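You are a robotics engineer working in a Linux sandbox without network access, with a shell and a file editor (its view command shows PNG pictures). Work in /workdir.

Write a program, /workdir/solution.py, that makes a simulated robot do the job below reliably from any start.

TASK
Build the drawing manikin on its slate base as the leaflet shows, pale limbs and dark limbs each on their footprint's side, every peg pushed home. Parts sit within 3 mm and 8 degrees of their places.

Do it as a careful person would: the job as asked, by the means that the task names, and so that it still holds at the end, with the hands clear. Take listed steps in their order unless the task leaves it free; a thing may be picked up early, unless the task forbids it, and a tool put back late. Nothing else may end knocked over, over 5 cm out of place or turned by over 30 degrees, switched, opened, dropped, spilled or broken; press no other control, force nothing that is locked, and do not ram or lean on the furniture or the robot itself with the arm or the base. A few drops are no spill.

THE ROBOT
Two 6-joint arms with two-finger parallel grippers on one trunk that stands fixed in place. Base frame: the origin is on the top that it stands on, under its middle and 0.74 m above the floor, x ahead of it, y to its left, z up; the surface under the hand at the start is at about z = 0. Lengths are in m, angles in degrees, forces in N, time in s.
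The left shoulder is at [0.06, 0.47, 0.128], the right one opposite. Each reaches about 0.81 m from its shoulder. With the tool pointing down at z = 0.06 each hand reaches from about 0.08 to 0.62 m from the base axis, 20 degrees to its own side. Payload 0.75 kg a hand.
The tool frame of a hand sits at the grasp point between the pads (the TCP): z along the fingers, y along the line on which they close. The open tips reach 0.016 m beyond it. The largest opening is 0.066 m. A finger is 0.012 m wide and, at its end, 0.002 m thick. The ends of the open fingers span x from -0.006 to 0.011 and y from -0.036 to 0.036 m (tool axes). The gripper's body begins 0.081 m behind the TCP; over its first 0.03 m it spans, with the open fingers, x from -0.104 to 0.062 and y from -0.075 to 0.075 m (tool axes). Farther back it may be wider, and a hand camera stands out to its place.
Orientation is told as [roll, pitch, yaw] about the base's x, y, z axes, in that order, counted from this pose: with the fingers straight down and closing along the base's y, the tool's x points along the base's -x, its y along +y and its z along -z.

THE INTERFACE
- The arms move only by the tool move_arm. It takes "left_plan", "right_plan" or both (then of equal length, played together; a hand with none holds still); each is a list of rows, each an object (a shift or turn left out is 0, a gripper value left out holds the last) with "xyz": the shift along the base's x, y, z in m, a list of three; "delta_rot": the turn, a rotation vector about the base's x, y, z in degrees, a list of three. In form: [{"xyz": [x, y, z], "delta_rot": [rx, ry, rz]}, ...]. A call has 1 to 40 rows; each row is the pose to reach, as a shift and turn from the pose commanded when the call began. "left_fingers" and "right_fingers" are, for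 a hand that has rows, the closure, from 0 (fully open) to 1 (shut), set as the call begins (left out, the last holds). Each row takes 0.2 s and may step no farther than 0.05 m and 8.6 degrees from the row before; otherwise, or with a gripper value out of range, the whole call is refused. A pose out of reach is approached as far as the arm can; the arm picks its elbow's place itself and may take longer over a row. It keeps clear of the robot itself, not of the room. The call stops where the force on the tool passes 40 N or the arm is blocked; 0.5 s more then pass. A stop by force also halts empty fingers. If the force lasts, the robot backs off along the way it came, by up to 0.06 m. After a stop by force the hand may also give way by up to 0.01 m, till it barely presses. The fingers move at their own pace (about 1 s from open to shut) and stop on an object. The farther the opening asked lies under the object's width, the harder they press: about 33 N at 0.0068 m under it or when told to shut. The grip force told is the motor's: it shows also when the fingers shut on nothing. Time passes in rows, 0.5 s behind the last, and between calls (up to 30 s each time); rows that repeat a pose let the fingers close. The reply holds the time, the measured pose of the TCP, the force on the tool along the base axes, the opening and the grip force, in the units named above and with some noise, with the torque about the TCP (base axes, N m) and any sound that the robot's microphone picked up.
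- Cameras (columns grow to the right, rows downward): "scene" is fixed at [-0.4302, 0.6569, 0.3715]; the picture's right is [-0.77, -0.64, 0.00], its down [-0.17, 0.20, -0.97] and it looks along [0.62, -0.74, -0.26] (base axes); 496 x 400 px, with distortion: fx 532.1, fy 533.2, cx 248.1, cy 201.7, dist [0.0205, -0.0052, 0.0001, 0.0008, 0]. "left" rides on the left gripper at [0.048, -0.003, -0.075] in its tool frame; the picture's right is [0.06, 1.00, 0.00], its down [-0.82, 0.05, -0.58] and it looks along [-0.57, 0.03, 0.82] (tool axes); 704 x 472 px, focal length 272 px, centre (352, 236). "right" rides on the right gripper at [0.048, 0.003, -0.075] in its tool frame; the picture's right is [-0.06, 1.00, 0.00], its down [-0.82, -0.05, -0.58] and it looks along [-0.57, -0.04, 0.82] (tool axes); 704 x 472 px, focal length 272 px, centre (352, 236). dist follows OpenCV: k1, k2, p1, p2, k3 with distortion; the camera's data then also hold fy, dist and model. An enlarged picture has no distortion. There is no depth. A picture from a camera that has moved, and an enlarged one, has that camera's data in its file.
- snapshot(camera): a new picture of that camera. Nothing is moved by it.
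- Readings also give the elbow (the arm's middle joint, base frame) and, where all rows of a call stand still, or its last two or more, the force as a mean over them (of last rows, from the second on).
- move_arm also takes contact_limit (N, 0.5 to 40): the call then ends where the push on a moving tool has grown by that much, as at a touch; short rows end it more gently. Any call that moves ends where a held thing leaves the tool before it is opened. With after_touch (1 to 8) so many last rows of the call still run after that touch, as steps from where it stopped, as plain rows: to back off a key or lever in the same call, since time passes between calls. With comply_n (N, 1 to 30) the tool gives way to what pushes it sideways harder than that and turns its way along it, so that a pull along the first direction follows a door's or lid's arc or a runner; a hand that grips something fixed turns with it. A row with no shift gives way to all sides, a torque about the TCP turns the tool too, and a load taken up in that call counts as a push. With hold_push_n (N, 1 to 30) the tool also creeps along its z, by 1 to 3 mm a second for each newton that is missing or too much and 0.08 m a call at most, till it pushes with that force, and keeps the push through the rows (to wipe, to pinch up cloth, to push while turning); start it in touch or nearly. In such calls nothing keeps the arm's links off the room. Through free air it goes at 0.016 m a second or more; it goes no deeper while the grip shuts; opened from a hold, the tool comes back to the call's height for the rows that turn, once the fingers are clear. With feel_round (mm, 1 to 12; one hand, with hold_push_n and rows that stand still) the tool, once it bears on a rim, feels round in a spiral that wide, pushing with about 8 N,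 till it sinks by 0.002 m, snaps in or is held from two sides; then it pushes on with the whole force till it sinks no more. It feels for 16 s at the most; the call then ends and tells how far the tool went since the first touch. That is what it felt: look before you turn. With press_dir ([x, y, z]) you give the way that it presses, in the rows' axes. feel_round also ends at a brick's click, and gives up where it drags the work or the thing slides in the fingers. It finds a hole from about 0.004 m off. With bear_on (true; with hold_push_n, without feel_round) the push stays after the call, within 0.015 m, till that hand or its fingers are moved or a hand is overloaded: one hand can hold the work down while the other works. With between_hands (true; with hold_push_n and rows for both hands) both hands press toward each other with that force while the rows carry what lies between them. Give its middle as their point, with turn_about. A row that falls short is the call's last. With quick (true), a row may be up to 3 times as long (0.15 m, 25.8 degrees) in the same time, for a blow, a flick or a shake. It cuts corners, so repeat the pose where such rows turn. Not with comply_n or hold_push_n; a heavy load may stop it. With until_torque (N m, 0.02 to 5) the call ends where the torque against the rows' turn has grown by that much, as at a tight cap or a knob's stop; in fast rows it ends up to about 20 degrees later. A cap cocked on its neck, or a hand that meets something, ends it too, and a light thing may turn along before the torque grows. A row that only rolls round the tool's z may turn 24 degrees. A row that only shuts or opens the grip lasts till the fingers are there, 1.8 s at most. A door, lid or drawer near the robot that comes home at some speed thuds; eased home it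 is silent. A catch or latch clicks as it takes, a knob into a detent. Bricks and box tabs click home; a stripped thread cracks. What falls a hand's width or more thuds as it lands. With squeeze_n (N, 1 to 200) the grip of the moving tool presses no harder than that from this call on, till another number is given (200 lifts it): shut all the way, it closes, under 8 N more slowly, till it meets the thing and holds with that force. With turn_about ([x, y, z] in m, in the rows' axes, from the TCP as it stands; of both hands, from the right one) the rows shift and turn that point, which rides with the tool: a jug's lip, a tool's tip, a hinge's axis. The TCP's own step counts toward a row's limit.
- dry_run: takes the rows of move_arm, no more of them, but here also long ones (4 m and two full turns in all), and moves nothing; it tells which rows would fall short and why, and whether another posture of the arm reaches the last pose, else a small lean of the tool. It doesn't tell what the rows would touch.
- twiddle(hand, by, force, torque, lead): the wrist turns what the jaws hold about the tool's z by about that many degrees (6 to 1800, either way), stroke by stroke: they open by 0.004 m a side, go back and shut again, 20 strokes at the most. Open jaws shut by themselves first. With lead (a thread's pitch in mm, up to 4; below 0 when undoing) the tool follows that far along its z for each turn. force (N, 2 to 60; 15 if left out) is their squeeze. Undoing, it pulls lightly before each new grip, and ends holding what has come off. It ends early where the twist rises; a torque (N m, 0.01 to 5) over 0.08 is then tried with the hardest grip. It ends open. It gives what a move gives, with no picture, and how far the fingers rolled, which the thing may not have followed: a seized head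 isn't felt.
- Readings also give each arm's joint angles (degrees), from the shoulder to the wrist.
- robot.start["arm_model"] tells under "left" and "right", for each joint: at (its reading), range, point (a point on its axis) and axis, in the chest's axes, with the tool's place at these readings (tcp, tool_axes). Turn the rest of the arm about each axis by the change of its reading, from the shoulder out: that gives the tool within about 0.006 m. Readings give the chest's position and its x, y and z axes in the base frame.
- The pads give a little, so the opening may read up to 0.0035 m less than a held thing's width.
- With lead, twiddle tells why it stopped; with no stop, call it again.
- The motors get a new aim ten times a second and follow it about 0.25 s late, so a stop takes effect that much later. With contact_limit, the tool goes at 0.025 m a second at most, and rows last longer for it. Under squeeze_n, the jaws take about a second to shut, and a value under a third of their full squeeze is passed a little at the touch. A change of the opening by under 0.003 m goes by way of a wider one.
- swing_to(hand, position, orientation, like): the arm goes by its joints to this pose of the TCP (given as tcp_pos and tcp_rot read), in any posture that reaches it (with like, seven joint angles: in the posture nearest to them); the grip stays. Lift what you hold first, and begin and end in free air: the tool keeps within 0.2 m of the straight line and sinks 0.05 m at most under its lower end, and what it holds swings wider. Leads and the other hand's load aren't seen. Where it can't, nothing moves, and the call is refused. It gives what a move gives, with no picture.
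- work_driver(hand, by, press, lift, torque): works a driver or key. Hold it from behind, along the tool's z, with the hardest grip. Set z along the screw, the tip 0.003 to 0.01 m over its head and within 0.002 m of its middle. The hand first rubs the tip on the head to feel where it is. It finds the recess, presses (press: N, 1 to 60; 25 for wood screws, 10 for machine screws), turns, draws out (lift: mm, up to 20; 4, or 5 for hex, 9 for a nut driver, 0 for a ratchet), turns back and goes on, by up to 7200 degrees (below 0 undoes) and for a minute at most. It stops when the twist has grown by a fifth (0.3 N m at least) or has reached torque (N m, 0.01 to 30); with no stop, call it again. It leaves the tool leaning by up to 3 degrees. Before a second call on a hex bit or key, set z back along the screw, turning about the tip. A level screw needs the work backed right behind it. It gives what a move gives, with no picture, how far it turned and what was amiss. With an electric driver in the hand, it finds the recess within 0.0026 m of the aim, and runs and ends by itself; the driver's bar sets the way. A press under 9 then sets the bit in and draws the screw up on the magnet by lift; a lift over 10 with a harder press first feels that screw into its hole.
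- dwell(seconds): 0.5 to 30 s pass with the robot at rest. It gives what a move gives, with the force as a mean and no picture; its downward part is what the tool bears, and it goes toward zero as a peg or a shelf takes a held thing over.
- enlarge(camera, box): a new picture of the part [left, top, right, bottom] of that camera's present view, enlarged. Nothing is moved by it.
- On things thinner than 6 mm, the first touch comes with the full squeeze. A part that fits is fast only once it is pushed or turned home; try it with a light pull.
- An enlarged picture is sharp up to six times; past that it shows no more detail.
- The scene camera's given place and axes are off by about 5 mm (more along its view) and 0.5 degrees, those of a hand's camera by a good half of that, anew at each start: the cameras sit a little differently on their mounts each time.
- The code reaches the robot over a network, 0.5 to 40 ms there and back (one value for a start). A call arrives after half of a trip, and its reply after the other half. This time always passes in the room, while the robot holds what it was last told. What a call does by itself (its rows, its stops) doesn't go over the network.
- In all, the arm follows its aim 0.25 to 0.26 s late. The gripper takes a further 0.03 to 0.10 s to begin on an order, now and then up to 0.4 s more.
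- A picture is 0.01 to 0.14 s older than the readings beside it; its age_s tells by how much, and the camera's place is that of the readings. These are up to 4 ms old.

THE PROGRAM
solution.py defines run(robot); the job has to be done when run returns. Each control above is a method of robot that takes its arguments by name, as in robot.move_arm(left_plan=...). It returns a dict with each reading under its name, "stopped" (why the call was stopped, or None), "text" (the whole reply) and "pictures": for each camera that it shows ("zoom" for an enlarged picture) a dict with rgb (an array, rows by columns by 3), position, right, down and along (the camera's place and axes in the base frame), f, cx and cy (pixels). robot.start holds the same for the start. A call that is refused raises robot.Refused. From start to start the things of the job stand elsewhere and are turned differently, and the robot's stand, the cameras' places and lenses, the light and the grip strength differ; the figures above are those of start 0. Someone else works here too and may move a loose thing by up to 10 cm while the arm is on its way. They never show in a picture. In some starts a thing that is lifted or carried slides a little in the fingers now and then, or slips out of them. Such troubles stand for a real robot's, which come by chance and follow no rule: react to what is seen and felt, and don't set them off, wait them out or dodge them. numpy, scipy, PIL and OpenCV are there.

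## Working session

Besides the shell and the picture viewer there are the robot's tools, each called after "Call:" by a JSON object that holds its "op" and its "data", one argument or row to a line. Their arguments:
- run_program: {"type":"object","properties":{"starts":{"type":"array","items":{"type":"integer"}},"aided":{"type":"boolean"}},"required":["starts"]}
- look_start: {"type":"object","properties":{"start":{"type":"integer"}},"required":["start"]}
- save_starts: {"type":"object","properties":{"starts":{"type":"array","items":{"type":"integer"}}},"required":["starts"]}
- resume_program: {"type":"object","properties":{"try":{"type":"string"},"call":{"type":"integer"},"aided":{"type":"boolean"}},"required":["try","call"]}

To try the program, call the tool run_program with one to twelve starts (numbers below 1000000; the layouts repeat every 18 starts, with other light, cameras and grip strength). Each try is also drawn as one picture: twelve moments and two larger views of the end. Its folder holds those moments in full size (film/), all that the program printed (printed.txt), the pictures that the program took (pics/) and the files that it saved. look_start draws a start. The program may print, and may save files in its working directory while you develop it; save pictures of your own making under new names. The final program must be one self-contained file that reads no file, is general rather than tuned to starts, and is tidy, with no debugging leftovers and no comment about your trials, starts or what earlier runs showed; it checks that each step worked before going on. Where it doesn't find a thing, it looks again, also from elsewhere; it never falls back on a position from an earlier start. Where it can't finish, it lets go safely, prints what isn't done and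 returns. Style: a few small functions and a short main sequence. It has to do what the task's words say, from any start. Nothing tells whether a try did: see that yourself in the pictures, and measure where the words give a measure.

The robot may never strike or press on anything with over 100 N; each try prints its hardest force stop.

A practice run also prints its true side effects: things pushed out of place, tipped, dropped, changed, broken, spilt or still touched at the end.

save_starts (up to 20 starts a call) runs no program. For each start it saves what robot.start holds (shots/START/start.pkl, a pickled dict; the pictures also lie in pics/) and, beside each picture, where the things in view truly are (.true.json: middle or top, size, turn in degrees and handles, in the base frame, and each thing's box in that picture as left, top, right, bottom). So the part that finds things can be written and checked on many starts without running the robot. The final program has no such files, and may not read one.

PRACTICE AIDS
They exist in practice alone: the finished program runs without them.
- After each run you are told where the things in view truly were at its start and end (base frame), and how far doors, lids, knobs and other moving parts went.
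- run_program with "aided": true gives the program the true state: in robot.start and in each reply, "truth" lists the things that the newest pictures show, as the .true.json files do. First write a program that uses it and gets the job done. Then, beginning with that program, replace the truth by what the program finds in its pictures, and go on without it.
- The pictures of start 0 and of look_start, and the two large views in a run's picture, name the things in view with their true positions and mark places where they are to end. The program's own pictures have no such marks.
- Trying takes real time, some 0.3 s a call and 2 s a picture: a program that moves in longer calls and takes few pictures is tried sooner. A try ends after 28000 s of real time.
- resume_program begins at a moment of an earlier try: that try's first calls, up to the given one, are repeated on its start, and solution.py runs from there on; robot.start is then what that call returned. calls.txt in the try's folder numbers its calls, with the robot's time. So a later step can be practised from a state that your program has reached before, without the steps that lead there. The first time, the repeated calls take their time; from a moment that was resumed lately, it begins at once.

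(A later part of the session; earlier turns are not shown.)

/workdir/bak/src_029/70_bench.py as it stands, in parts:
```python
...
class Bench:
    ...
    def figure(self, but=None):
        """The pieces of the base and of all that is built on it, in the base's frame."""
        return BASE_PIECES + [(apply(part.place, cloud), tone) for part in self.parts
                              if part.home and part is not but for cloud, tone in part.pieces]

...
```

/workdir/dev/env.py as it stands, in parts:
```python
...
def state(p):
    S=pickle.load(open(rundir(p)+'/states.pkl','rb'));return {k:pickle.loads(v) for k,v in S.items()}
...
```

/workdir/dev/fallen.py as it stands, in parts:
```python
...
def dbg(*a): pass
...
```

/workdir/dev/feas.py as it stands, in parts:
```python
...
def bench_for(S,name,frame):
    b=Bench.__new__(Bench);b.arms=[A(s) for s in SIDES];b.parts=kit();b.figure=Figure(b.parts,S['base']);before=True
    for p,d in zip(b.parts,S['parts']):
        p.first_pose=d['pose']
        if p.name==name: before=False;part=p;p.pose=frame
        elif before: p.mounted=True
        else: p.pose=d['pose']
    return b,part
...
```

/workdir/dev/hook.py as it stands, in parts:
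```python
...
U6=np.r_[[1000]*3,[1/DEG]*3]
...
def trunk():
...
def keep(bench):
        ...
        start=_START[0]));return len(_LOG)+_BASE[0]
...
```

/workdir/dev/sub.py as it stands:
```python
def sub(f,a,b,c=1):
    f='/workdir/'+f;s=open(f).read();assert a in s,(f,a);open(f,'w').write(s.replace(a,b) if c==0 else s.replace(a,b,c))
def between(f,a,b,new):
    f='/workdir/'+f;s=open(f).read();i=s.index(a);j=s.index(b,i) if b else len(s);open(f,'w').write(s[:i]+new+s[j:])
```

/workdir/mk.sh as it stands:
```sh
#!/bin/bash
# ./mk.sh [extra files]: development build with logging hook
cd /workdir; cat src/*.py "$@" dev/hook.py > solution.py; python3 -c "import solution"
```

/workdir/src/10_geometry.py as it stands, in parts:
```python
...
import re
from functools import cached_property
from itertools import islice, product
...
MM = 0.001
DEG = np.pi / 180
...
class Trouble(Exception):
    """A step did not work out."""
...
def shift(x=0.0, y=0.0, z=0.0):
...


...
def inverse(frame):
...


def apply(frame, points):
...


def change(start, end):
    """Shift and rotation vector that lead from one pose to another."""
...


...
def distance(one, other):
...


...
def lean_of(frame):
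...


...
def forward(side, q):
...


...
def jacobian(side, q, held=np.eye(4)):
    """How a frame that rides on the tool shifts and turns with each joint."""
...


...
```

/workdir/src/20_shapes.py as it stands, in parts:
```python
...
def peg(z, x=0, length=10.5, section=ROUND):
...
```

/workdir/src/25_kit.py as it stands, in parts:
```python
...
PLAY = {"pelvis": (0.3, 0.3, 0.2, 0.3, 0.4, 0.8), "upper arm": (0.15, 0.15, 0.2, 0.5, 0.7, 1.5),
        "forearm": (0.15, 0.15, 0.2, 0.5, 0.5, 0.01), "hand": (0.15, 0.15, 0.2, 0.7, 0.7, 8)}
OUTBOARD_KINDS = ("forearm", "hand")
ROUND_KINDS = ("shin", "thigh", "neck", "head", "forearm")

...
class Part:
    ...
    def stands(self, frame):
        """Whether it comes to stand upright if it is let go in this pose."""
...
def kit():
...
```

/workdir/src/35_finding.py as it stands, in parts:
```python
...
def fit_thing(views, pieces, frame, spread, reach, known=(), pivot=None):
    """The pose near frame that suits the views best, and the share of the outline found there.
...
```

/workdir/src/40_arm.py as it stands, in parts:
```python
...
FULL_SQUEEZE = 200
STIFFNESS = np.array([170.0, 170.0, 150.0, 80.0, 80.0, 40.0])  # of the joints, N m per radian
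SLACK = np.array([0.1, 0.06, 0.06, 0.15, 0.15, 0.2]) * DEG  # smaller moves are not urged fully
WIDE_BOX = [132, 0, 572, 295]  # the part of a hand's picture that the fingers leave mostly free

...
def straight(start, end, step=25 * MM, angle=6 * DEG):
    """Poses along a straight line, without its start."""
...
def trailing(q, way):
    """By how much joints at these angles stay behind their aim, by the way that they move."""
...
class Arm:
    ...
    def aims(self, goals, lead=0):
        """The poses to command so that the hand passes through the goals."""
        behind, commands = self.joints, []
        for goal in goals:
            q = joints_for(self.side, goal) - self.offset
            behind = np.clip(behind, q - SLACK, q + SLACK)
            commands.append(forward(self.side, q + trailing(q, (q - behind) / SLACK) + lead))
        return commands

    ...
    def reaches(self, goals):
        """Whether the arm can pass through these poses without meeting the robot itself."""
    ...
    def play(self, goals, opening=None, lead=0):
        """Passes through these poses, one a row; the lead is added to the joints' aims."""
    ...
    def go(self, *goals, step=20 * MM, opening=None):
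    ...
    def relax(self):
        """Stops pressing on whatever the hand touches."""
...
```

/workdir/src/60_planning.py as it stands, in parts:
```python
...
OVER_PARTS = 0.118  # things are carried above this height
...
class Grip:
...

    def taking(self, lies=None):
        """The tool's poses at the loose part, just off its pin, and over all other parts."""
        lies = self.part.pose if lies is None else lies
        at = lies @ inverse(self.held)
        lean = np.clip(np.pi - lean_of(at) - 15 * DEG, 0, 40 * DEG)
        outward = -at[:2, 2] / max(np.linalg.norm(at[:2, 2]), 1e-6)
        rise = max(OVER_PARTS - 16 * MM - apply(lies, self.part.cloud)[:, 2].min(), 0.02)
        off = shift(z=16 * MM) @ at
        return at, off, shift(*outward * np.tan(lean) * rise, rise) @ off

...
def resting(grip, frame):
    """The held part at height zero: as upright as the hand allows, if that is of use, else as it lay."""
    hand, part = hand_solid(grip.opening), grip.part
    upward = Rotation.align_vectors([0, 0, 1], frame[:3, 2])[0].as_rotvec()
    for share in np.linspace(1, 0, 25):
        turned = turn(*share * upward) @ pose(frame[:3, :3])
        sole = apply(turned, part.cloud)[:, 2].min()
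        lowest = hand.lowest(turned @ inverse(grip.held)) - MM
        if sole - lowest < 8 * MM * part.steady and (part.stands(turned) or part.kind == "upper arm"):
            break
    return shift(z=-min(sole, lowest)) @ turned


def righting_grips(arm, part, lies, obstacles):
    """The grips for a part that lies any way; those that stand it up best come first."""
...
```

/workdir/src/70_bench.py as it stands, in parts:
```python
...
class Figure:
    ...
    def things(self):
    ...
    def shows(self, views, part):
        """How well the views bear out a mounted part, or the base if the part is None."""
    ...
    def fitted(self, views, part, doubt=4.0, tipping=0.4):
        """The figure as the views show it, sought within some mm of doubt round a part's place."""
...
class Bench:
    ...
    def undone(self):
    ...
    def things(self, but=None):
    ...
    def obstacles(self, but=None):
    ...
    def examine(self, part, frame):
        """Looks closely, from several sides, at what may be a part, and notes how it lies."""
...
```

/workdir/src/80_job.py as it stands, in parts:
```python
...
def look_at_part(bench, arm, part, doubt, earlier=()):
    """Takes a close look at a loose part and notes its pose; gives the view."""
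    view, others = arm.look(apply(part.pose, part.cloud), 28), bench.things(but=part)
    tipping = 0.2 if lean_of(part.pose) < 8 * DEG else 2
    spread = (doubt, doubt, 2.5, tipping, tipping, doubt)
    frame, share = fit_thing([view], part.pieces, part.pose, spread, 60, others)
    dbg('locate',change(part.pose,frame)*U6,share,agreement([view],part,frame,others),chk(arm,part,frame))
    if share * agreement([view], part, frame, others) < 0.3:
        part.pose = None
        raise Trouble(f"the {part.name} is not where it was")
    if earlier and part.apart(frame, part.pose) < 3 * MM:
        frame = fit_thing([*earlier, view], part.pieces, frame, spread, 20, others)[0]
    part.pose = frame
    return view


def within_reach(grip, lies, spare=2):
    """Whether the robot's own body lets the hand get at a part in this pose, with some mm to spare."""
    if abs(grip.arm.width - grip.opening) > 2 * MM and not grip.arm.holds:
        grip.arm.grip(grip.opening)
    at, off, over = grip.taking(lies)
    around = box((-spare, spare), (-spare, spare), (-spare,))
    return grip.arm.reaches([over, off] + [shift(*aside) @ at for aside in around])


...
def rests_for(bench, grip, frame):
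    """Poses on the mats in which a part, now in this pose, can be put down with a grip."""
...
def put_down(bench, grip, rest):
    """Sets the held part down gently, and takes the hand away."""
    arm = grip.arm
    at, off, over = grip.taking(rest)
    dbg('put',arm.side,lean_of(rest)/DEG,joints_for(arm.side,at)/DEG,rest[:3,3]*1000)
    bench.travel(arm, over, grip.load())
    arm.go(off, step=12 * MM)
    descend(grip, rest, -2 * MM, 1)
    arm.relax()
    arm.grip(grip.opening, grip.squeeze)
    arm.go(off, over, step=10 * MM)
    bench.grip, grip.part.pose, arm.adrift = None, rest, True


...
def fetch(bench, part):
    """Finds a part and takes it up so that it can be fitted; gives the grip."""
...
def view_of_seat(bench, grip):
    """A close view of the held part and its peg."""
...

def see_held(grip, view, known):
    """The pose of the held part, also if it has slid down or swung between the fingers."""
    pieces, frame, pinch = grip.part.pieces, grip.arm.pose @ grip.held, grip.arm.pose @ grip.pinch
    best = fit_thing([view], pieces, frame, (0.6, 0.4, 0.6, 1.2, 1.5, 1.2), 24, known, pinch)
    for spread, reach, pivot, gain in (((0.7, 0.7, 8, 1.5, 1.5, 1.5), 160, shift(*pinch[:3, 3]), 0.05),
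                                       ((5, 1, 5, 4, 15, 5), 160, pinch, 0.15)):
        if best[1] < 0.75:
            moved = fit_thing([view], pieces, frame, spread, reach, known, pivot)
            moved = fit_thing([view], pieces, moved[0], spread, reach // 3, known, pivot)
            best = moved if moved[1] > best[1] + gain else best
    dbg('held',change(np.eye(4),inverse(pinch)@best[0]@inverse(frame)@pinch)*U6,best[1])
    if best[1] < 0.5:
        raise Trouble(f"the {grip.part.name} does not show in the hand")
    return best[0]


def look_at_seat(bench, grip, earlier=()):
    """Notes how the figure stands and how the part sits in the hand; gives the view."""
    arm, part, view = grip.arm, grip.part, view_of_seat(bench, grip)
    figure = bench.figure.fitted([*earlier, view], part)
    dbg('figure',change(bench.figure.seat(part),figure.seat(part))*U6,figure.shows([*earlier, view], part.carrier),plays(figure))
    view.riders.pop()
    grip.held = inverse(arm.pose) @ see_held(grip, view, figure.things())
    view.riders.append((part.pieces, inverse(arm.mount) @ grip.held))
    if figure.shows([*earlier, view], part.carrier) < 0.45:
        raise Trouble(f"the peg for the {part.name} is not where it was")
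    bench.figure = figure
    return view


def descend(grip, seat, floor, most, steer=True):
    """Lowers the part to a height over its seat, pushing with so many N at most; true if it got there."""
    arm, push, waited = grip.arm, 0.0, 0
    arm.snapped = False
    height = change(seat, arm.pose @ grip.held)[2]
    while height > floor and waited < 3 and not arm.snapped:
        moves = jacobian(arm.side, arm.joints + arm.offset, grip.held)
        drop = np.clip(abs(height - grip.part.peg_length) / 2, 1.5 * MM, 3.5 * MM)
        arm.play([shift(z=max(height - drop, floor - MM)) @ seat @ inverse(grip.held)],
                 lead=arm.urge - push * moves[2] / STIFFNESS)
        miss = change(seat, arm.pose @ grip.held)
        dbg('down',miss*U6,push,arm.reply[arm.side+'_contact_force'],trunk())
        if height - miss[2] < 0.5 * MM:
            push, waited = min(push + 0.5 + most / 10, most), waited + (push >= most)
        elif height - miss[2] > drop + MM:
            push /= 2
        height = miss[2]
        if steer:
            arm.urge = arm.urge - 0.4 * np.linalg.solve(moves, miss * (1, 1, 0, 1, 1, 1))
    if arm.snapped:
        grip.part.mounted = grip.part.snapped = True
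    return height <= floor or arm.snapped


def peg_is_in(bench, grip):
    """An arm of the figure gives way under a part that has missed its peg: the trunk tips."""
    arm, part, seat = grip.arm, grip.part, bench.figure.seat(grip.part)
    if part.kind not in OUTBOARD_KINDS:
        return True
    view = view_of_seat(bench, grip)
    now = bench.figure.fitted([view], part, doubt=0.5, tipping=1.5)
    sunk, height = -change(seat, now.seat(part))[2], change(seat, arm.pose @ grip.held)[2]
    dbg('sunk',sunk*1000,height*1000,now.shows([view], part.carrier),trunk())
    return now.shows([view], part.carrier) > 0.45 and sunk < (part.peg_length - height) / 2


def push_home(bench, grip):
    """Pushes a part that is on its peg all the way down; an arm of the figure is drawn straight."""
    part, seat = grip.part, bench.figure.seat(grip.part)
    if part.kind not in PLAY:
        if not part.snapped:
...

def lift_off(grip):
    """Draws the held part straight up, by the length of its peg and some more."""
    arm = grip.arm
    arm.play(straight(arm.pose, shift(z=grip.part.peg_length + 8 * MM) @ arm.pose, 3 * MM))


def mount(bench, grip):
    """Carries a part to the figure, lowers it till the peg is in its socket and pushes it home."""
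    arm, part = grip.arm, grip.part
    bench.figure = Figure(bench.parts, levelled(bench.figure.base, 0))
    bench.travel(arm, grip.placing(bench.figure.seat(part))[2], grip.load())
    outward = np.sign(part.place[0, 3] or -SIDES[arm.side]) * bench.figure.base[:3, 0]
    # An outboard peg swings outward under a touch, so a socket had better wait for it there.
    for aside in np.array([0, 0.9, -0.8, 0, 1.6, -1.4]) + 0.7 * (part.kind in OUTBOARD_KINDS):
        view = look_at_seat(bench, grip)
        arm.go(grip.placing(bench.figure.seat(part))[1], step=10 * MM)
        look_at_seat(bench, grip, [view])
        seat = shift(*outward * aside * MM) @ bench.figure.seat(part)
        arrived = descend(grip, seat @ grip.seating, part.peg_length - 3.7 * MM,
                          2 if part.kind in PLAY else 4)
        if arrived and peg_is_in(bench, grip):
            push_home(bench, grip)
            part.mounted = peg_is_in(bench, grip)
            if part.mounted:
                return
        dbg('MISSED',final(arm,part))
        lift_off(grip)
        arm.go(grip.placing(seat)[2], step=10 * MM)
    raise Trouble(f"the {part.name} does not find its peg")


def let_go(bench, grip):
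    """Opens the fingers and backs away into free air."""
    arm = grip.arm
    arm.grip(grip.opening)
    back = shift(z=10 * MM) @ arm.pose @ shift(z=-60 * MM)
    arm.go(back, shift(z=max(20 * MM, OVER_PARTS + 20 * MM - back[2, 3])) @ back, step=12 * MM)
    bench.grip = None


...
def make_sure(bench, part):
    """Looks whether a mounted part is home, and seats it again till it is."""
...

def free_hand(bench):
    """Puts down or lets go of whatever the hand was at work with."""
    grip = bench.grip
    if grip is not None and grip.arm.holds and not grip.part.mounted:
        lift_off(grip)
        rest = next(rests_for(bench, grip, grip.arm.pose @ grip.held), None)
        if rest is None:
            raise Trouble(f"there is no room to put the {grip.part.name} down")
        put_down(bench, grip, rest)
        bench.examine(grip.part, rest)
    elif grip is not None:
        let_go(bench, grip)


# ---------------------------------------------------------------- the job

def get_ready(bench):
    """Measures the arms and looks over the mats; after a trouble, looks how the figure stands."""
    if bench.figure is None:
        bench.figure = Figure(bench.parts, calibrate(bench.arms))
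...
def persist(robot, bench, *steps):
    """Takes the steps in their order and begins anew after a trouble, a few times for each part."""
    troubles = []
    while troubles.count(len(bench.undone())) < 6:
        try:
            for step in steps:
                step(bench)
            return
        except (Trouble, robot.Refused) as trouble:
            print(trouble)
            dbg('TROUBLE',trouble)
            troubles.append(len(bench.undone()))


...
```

```bash
cd /workdir && cp -r src bak/src_039 && python3 - <<'E'
exec(open('dev/sub.py').read())
J='src/80_job.py'
sub(J,"spread = (doubt, doubt, 2.5, tipping, tipping, doubt)","spread = (doubt, doubt, 2.5, tipping, tipping, 0.01 if part.round and tipping < 1 else doubt)")
sub(J,"return grip.arm.reaches([over, off] + [shift(*aside) @ at for aside in around])",
 "way_down = straight(over, off, 12 * MM)\n    return grip.arm.reaches([over, *way_down] + [shift(*aside) @ at for aside in around])")
sub(J,"""    descend(grip, rest, -2 * MM, 1)
""","""    with suppress(Trouble):  # a light grip may lose the part at the touch
        descend(grip, rest, (-2 if grip.squeeze == FULL_SQUEEZE else 1.5) * MM, 1)
""")
between(J,"def descend(","def lift_off(",'''def descend(grip, seat, floor, most, steer=True):
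    """Lowers the part to a height over its seat, pushing with so many N at most."""
    arm, push, waited = grip.arm, 0.0, 0
    arm.snapped = False
    height = grip.height_over(seat)
    while height > floor and waited < 3 and not arm.snapped:
        moves = jacobian(arm.side, arm.joints + arm.offset, grip.held)
        drop = np.clip(abs(height - grip.part.peg_length) / 2, 1.5 * MM, 3.5 * MM)
        arm.play([shift(z=max(height - drop, floor - MM)) @ seat @ inverse(grip.held)],
                 lead=arm.urge - push * moves[2] / STIFFNESS)
        miss = change(seat, arm.pose @ grip.held)
        dbg('down',miss*U6,push,arm.reply[arm.side+'_contact_force'],trunk())
        if height - miss[2] < 0.5 * MM:
            push, waited = min(push + 0.5 + most / 10, most), waited + (push >= most)
        elif height - miss[2] > drop + MM:
            push /= 2
        height = miss[2]
        if steer:
            arm.urge = arm.urge - 0.4 * np.linalg.solve(moves, miss * (1, 1, 0, 1, 1, 1))
    if arm.snapped:
        grip.part.mounted = grip.part.snapped = True


def peg_is_in(bench, grip, highest):
    """Whether the part has snapped, or is down to this height without the trunk tipping under it."""
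    part, seat = grip.part, bench.figure.seat(grip.part)
    height = grip.height_over(seat)
    if part.kind not in ARM_KINDS or height > highest:
        return part.snapped or height <= highest
    view = view_of_seat(bench, grip)
    now = bench.figure.fitted([view], part, doubt=0.5, tipping=1.5)
    dbg('sunk',(grip.height_over(now.seat(part))-height)*1000,height*1000,now.shows([view], part.carrier),trunk())
    return (now.shows([view], part.carrier) > 0.45
            and grip.height_over(now.seat(part)) < (part.peg_length + height) / 2)


def push_home(bench, grip):
    """Pushes a part that is on its peg all the way down; an arm of the figure is drawn straight."""
    arm, part, seat = grip.arm, grip.part, bench.figure.seat(grip.part)
    if part.kind in PLAY:
        place = bench.figure.base @ part.place
        x, y, z = apply(inverse(place), seat[:3, 3])
        seat = place @ shift(x, y - np.clip(y, -2 * MM, 2 * MM), z)
        floor = 0.6 * MM if part.kind in OUTBOARD_KINDS else -0.7 * MM
        descend(grip, seat @ grip.seating, floor, 1.5, steer=part.kind != "pelvis")
    elif not part.snapped:
        descend(grip, seat @ grip.seating, -4 * MM, 16, steer=False)
    arm.relax()


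''')
between(J,"        arrived = descend(","        dbg('MISSED'",'''        entry = part.peg_length - 3.7 * MM
        descend(grip, seat @ grip.seating, entry, 2 if part.kind in PLAY else 4)
        # The head's socket is so tight that it grips the peg from its very tip.
        if peg_is_in(bench, grip, entry + 3 * MM * (part.kind == "head")):
            push_home(bench, grip)
            if not (part.snapped or part.kind in PLAY):
                see_held(grip, view_of_seat(bench, grip), bench.figure.things())
            part.mounted = peg_is_in(bench, grip, (7.5 if part.kind == "head" else 4.5) * MM)
            if part.mounted:
                return
''')
between(J,"def see_held(","def look_at_seat(",'''def see_held(grip, view, known):
    """Notes how the part sits in the hand, also if it has slid or swung between the fingers."""
    arm, pieces = grip.arm, view.riders.pop()[0]
    frame, pinch = arm.pose @ grip.held, arm.pose @ grip.pinch
    best = fit_thing([view], pieces, frame, (0.6, 0.4, 0.6, 1.2, 1.5, 1.2), 24, known, pinch)
    for spread, reach, pivot, gain in (((0.7, 0.7, 8, 1.5, 1.5, 1.5), 160, shift(*pinch[:3, 3]), 0.05),
                                       ((5, 1, 5, 4, 15, 5), 160, pinch, 0.15)):
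        if best[1] < 0.75:
            moved = fit_thing([view], pieces, frame, spread, reach, known, pivot)
            moved = fit_thing([view], pieces, moved[0], spread, reach // 3, known, pivot)
            best = moved if moved[1] > best[1] + gain else best
    dbg('held',change(np.eye(4),inverse(pinch)@best[0]@inverse(frame)@pinch)*U6,best[1])
    if best[1] < 0.5:
        raise Trouble(f"the {grip.part.name} does not show in the hand")
    grip.held = inverse(arm.pose) @ best[0]
    view.riders.append((pieces, inverse(arm.mount) @ grip.held))


''')
sub(J,"""    view.riders.pop()
    grip.held = inverse(arm.pose) @ see_held(grip, view, figure.things())
    view.riders.append((part.pieces, inverse(arm.mount) @ grip.held))
""","""    see_held(grip, view, figure.things())
""")
sub(J,"arm, part, view = grip.arm, grip.part, view_of_seat(bench, grip)","part, view = grip.part, view_of_seat(bench, grip)")
sub(J,"""    arm.go(back, shift(z=max(20 * MM, OVER_PARTS + 20 * MM - back[2, 3])) @ back, step=12 * MM)
    bench.grip = None
""","""    arm.go(back, step=12 * MM)
    bench.grip = None
    arm.go(shift(z=max(20 * MM, OVER_PARTS + 20 * MM - back[2, 3])) @ back)
""")
between(J,"def free_hand(","# ---------------------------------------------------------------- the job",'''def free_hand(bench):
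    """Puts down whatever the hand was at work with, or lets go of it if it is on its peg."""
    grip = bench.grip
    if grip is None:
        return
    arm, part = grip.arm, grip.part
    part.mounted |= distance(arm.pose @ grip.held, bench.figure.seat(part)) < part.peg_length - 2 * MM
    if part.mounted or not arm.holds:
        let_go(bench, grip)
        return
    lift_off(grip)
    rest = next(rests_for(bench, grip, arm.pose @ grip.held), None)
    if rest is None:
        raise Trouble(f"there is no room to put the {part.name} down")
    put_down(bench, grip, rest)
    bench.examine(part, rest)


''')
sub(J,"troubles.count(len(bench.undone())) < 6","troubles.count(len(bench.undone())) < 8")
sub('src/10_geometry.py',"from functools","from contextlib import suppress\nfrom functools")
sub('src/25_kit.py','OUTBOARD_KINDS = ("forearm", "hand")','OUTBOARD_KINDS = ("forearm", "hand")\nARM_KINDS = ("upper arm", *OUTBOARD_KINDS)')
sub('src/60_planning.py','''    def taking(self''','''    def height_over(self, seat):
        return change(seat, self.arm.pose @ self.held)[2]

    def taking(self''')
sub('src/60_planning.py','''        if sole - lowest < 8 * MM * part.steady and (part.stands(turned) or part.kind == "upper arm"):
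            break''','''        if sole - lowest < (12 if part.kind == "upper arm" else 8 * part.steady) * MM and (
                part.stands(turned) or part.kind == "upper arm"):
            break''')
sub('src/40_arm.py',"""            commands.append(forward(self.side, q + trailing(q, (q - behind) / SLACK) + lead))
""","""            aim = q + trailing(q, (q - behind) / SLACK) + lead
            aim[4] = min(aim[4], WRIST_STOP)
            commands.append(forward(self.side, aim))
""")
sub('src/40_arm.py',"WIDE_BOX =","WRIST_STOP = 125.5 * DEG\nWIDE_BOX =")
E
./mk.sh && cat dev/feas.py | head -40; cat rs.sh
```

```text
__name__='x';exec(open('/workdir/dev/fallen.py').read())
def within_reach(g,l): return True
class A:
    def __init__(s,side): s.side=side
def bench_for(S,name,frame):
    b=Bench.__new__(Bench);b.arms=[A(s) for s in SIDES];b.parts=kit();b.figure=Figure(b.parts,S['base']);before=True
    for p,d in zip(b.parts,S['parts']):
        p.first_pose=d['pose']
        if p.name==name: before=False;part=p;p.pose=frame
        elif before: p.mounted=True
        else: p.pose=d['pose']
    return b,part
if len(sys.argv)>1:
  for run in sys.argv[1:]:
    S=state(run);S=S[min(S)]
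    for name,(calls,frame,known) in pickle.load(open('/tmp/fallen_%s.pkl'%run,'rb')).items():
        if lean_of(frame)<.2: continue
        b,part=bench_for(S,name,frame);ob=b.obstacles(but=part);txt='';t0=time.time()
        for arm in b.arms_for(frame):
            g=righting_grips(arm,part,frame,ob);txt+=' R -' if not g else ' R %.0f(%.0f w%.0f)'%(lean_of(resting(g[0],frame))/DEG,180-lean_of(g[0].held)/DEG,g[0].width*1e3)
            if g:
                for i,r in enumerate(rests_for(b,g[0],frame)):
                    if leads_on(b,part,r): txt+=' rest#%d %s'%(i,np.round(r[:3,3]*1e3));break
                else: txt+=' norest'
                break
        print(run[-7:],name,np.round(frame[:2,3]*1000),'axis %.0f'%(np.arctan2(frame[1,2],frame[0,2])/DEG),txt,'%.0fs'%(time.time()-t0),flush=True)
#!/bin/bash
# ./rs.sh run call [extra]: development build that resumes from a kept state
cd /workdir; python3 -c "
import pickle,base64
print('_RESUME=(%d,%r)'%($2,base64.b64encode(pickle.load(open('runs/$1/states.pkl','rb'))[$2])))" > /tmp/resume.py; shift; shift; ./mk.sh /tmp/resume.py "$@"
```

```bash
cd /workdir && export OMP_NUM_THREADS=1 && cat > /tmp/ua.py <<'E'
import sys; sys.argv=sys.argv[:1]
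exec(open('/workdir/dev/feas.py').read())
def within_reach(g,l,s=2): return True
S=state('039_start66');S0=S[min(S)]
frame=[d['pose'] for p,d in zip(kit(),S[732]['parts']) if p.name=='pale upper arm'][0]
print(lean_of(frame)/DEG)
b,part=bench_for(S0,'pale upper arm',frame);ob=b.obstacles(but=part)
print(part.steady/DEG,part.middle)
g=righting_grips(b.arms[0],part,frame,ob)
for x in g[:12]:
    r=resting(x,frame);print('lean %.0f drop %.1f w %.0f tool lean at rest %.0f at pick %.0f'%(lean_of(r)/DEG,apply(r,part.cloud)[:,2].min()*1e3,x.width*1e3,180-lean_of(r@inverse(x.held))/DEG,180-lean_of(frame@inverse(x.held))/DEG))
E
python3 /tmp/ua.py
```

```text
114.69312285857035
23.008240739208063 [ 0.02 -0.    0.01]
lean 29 drop 5.7 w 18 tool lean at rest 56 at pick 30
lean 29 drop 5.7 w 18 tool lean at rest 56 at pick 30
lean 29 drop 5.5 w 18 tool lean at rest 56 at pick 30
lean 29 drop 5.5 w 18 tool lean at rest 56 at pick 30
lean 29 drop 6.3 w 18 tool lean at rest 52 at pick 37
lean 29 drop 6.3 w 18 tool lean at rest 52 at pick 37
lean 29 drop 6.0 w 18 tool lean at rest 52 at pick 37
lean 29 drop 6.0 w 18 tool lean at rest 52 at pick 37
lean 29 drop 6.1 w 18 tool lean at rest 56 at pick 30
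lean 29 drop 6.1 w 18 tool lean at rest 56 at pick 30
lean 33 drop 6.1 w 18 tool lean at rest 57 at pick 25
lean 33 drop 6.1 w 18 tool lean at rest 57 at pick 25
```

```bash
cd /workdir && python3 - <<'E'
exec(open('dev/sub.py').read())
sub('src/60_planning.py','''        if sole - lowest < (12 if part.kind == "upper arm" else 8 * part.steady) * MM and (
                part.stands(turned) or part.kind == "upper arm"):
            break''','''        if sole - lowest < 8 * MM * part.steady and (part.stands(turned) or part.kind == "upper arm"):
            break''')
sub('src/80_job.py',"    arm.go(off, over, step=10 * MM)\n    bench.grip, grip","    arm.go(at @ shift(z=-20 * MM), over, step=10 * MM)\n    bench.grip, grip")
E
cat > dev/x9.py <<'E'
_kit=kit
_build=build
def build(bench):
    for part in bench.undone()[:1]:
        dbg('=====',part.name,keep(bench))
        if not part.mounted:
            grip = fetch(bench, part)
            mount(bench, grip)
            let_go(bench, grip)
        make_sure(bench, part)
E
./rs.sh 039_start66 732 dev/x9.py
```

```text
(no output)
```

Call:
{"op": "resume_program", "data": {
  "try": "039_start66",
  "call": 732,
  "aided": true
}}

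```text
start 66: the program ran to its end; ended at 1473 s after 162 calls; force stops 0; side effects: none; picture: runs/040_start66/film.png
truly, at the start (base frame, m): manikin base middle [0.21, -0.058, 0.015], turned -75.0 degrees; pale manikin upper arm middle [0.104, 0.188, 0.022], turned 99.0 degrees; pale manikin forearm middle [0.17, 0.124, 0.042], turned -81.0 degrees; pale manikin hand middle [0.05, 0.178, 0.028], turned -81.0 degrees; dark manikin upper arm middle [0.132, -0.281, 0.022], turned -91.0 degrees; dark manikin forearm middle [0.189, -0.208, 0.042], turned -91.0 degrees; dark manikin hand middle [0.077, -0.278, 0.028], turned 89.0 degrees; manikin pelvis middle [0.197, 0.27, 0.039], turned -81.0 degrees; pale manikin foot middle [0.05, 0.11, 0.027], turned -81.0 degrees; pale manikin shin middle [0.174, 0.19, 0.051], turned -81.0 degrees; pale manikin thigh middle [0.233, 0.139, 0.053], turned -81.0 degrees; dark manikin foot middle [0.069, -0.211, 0.027], turned -91.0 degrees; dark manikin shin middle [0.202, -0.274, 0.051], turned -91.0 degrees; dark manikin thigh middle [0.254, -0.215, 0.053], turned -91.0 degrees; manikin chest middle [0.235, -0.35, 0.045], turned -1.0 degrees; manikin neck middle [0.038, 0.25, 0.023], turned -81.0 degrees
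truly, at the end (base frame, m): manikin base middle [0.21, -0.058, 0.015], turned -75.0 degrees; pale manikin upper arm middle [0.193, 0.009, 0.303], turned 105.0 degrees; pale manikin forearm middle [0.177, 0.126, 0.042], turned -82.0 degrees; pale manikin hand middle [0.057, 0.181, 0.028], turned -86.0 degrees; dark manikin upper arm middle [0.132, -0.281, 0.022], turned -91.0 degrees; dark manikin forearm middle [0.189, -0.208, 0.042], turned -91.0 degrees; dark manikin hand middle [0.077, -0.278, 0.028], turned 89.0 degrees; manikin pelvis middle [0.21, -0.058, 0.231], turned -75.0 degrees; pale manikin foot middle [0.196, -0.044, 0.04], turned -76.0 degrees; pale manikin shin middle [0.206, -0.041, 0.09], turned -86.0 degrees; pale manikin thigh middle [0.206, -0.041, 0.167], turned -91.0 degrees; dark manikin foot middle [0.205, -0.077, 0.04], turned -76.0 degrees; dark manikin shin middle [0.214, -0.074, 0.09], turned -40.0 degrees; dark manikin thigh middle [0.214, -0.074, 0.167], turned -33.0 degrees; manikin chest middle [0.21, -0.058, 0.287], turned -75.0 degrees; manikin head middle [0.21, -0.058, 0.353], turned -103.0 degrees
Not in place: dark upper arm, pale forearm, dark forearm, pale hand, dark hand
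```

```bash
cd /workdir && grep -v "route\|\] down\|seen\|locate\|grasp err\|figure" runs/040_start66/dbg.txt | cut -c1-170 | head -50
```

```text
[0] ===== pale upper arm 732
[3] grip left 80.15 [-103.34   -1.75  144.87   41.03   58.87  -30.75] [-98.52  25.67  71.53  78.58 101.11 168.9 ]
[16] width 15.90 18.00
[17] put left 33.45 [-41.85  16.91 124.17 -28.46  80.61  54.43] [150.13 284.25  15.91]
[34] MOVED pale manikin upper arm [143 261  24] [125 256  18] -77.00 -74.00 115
[42] examined pale upper arm 0.93 114.74 vs truth mid [ 4.9 -2.4  0. ] tilt 115
[45] grip left 85.03 [-93.79   3.12 134.58  27.33  64.57 -37.72] [-98.41  29.55  68.59  82.62 105.7  169.65]
[53] width 16.10 18.00
[54] put left 33.47 [-45.42  14.05 132.58 -37.87  76.91  58.03] [ 97.44 277.67  16.55]
[66] MOVED pale manikin upper arm [ 92 253  23] [102 256  22] -77.00 -78.00 0
[73] examined pale upper arm 0.94 0.18 vs truth [ 5.7 -2.4 -0.4  0.2  0.  -0.3] tilt 0
[73] costs [inf inf inf inf]
[76] costs [inf inf inf inf]
[77] costs [inf inf inf inf]
[78] costs [inf inf inf inf]
[79] costs [inf inf inf inf]
[80] costs [inf inf inf inf]
[81] costs [inf inf inf inf]
[82] costs [inf inf inf inf]
[83] costs [inf inf inf inf]
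[84] costs [4.47 4.94 5.16 5.61]
[85] grip left 2.00 [-77.54 -13.55 146.44   0.02  49.29   0.7 ] [ -73.53   41.25   11.23    0.09  125.54 -177.72]
[92] width 22.50 24.00
[93] put left 0.00 [-55.95  -8.15 140.93  -0.84  49.03 -22.1 ] [184.04 279.96   9.  ]
[122] examined pale upper arm 0.94 0.08 vs truth [ 5.3 -2.  -0.2  0.  -0.1  0.5] tilt 0
[122] costs [4.46 4.94 5.15 5.6 ]
[124] grip left 30.00 [-49.76   9.83 124.6   -8.29  74.68 167.98] [-73.01  11.09  64.67  -1.28  74.28   2.79]
[132] width 22.50 24.00
[136] held [ 0.   -0.    0.1   0.15 -0.03  0.11] 0.83
[138] held [ 0.02  0.03 -0.03  0.35 -0.02 -0.21] 0.85
[148] sunk 0.71 8.26 0.74 tilt 0
[153] sunk 0.33 -0.87 0.76 tilt 0
[160] check [ 0.14 -0.44 -0.1   0.06  0.8  -0.08] 0.87 0.89 TRUE [-0.4  0.9  0.   0. ] tilt 1 pp(0.0,0.0,0.1,-0.2) pu(0.1,0.1,0.9,0.1)
[162] END pelvis [0.  0.  0.8 0. ] tilt 0; chest [0.  0.  0.8 0. ] tilt 0; neck [  0.    0.    0.8 -97. ] tilt 0; head [  0.    0.    0.9 -28. ] tilt 0; pale upper arm [-
[162] real 199.97 cpu 54.43
```

```bash
cd /workdir && ./mk.sh && cp -r src bak/src_041
```

```text
(no output)
```

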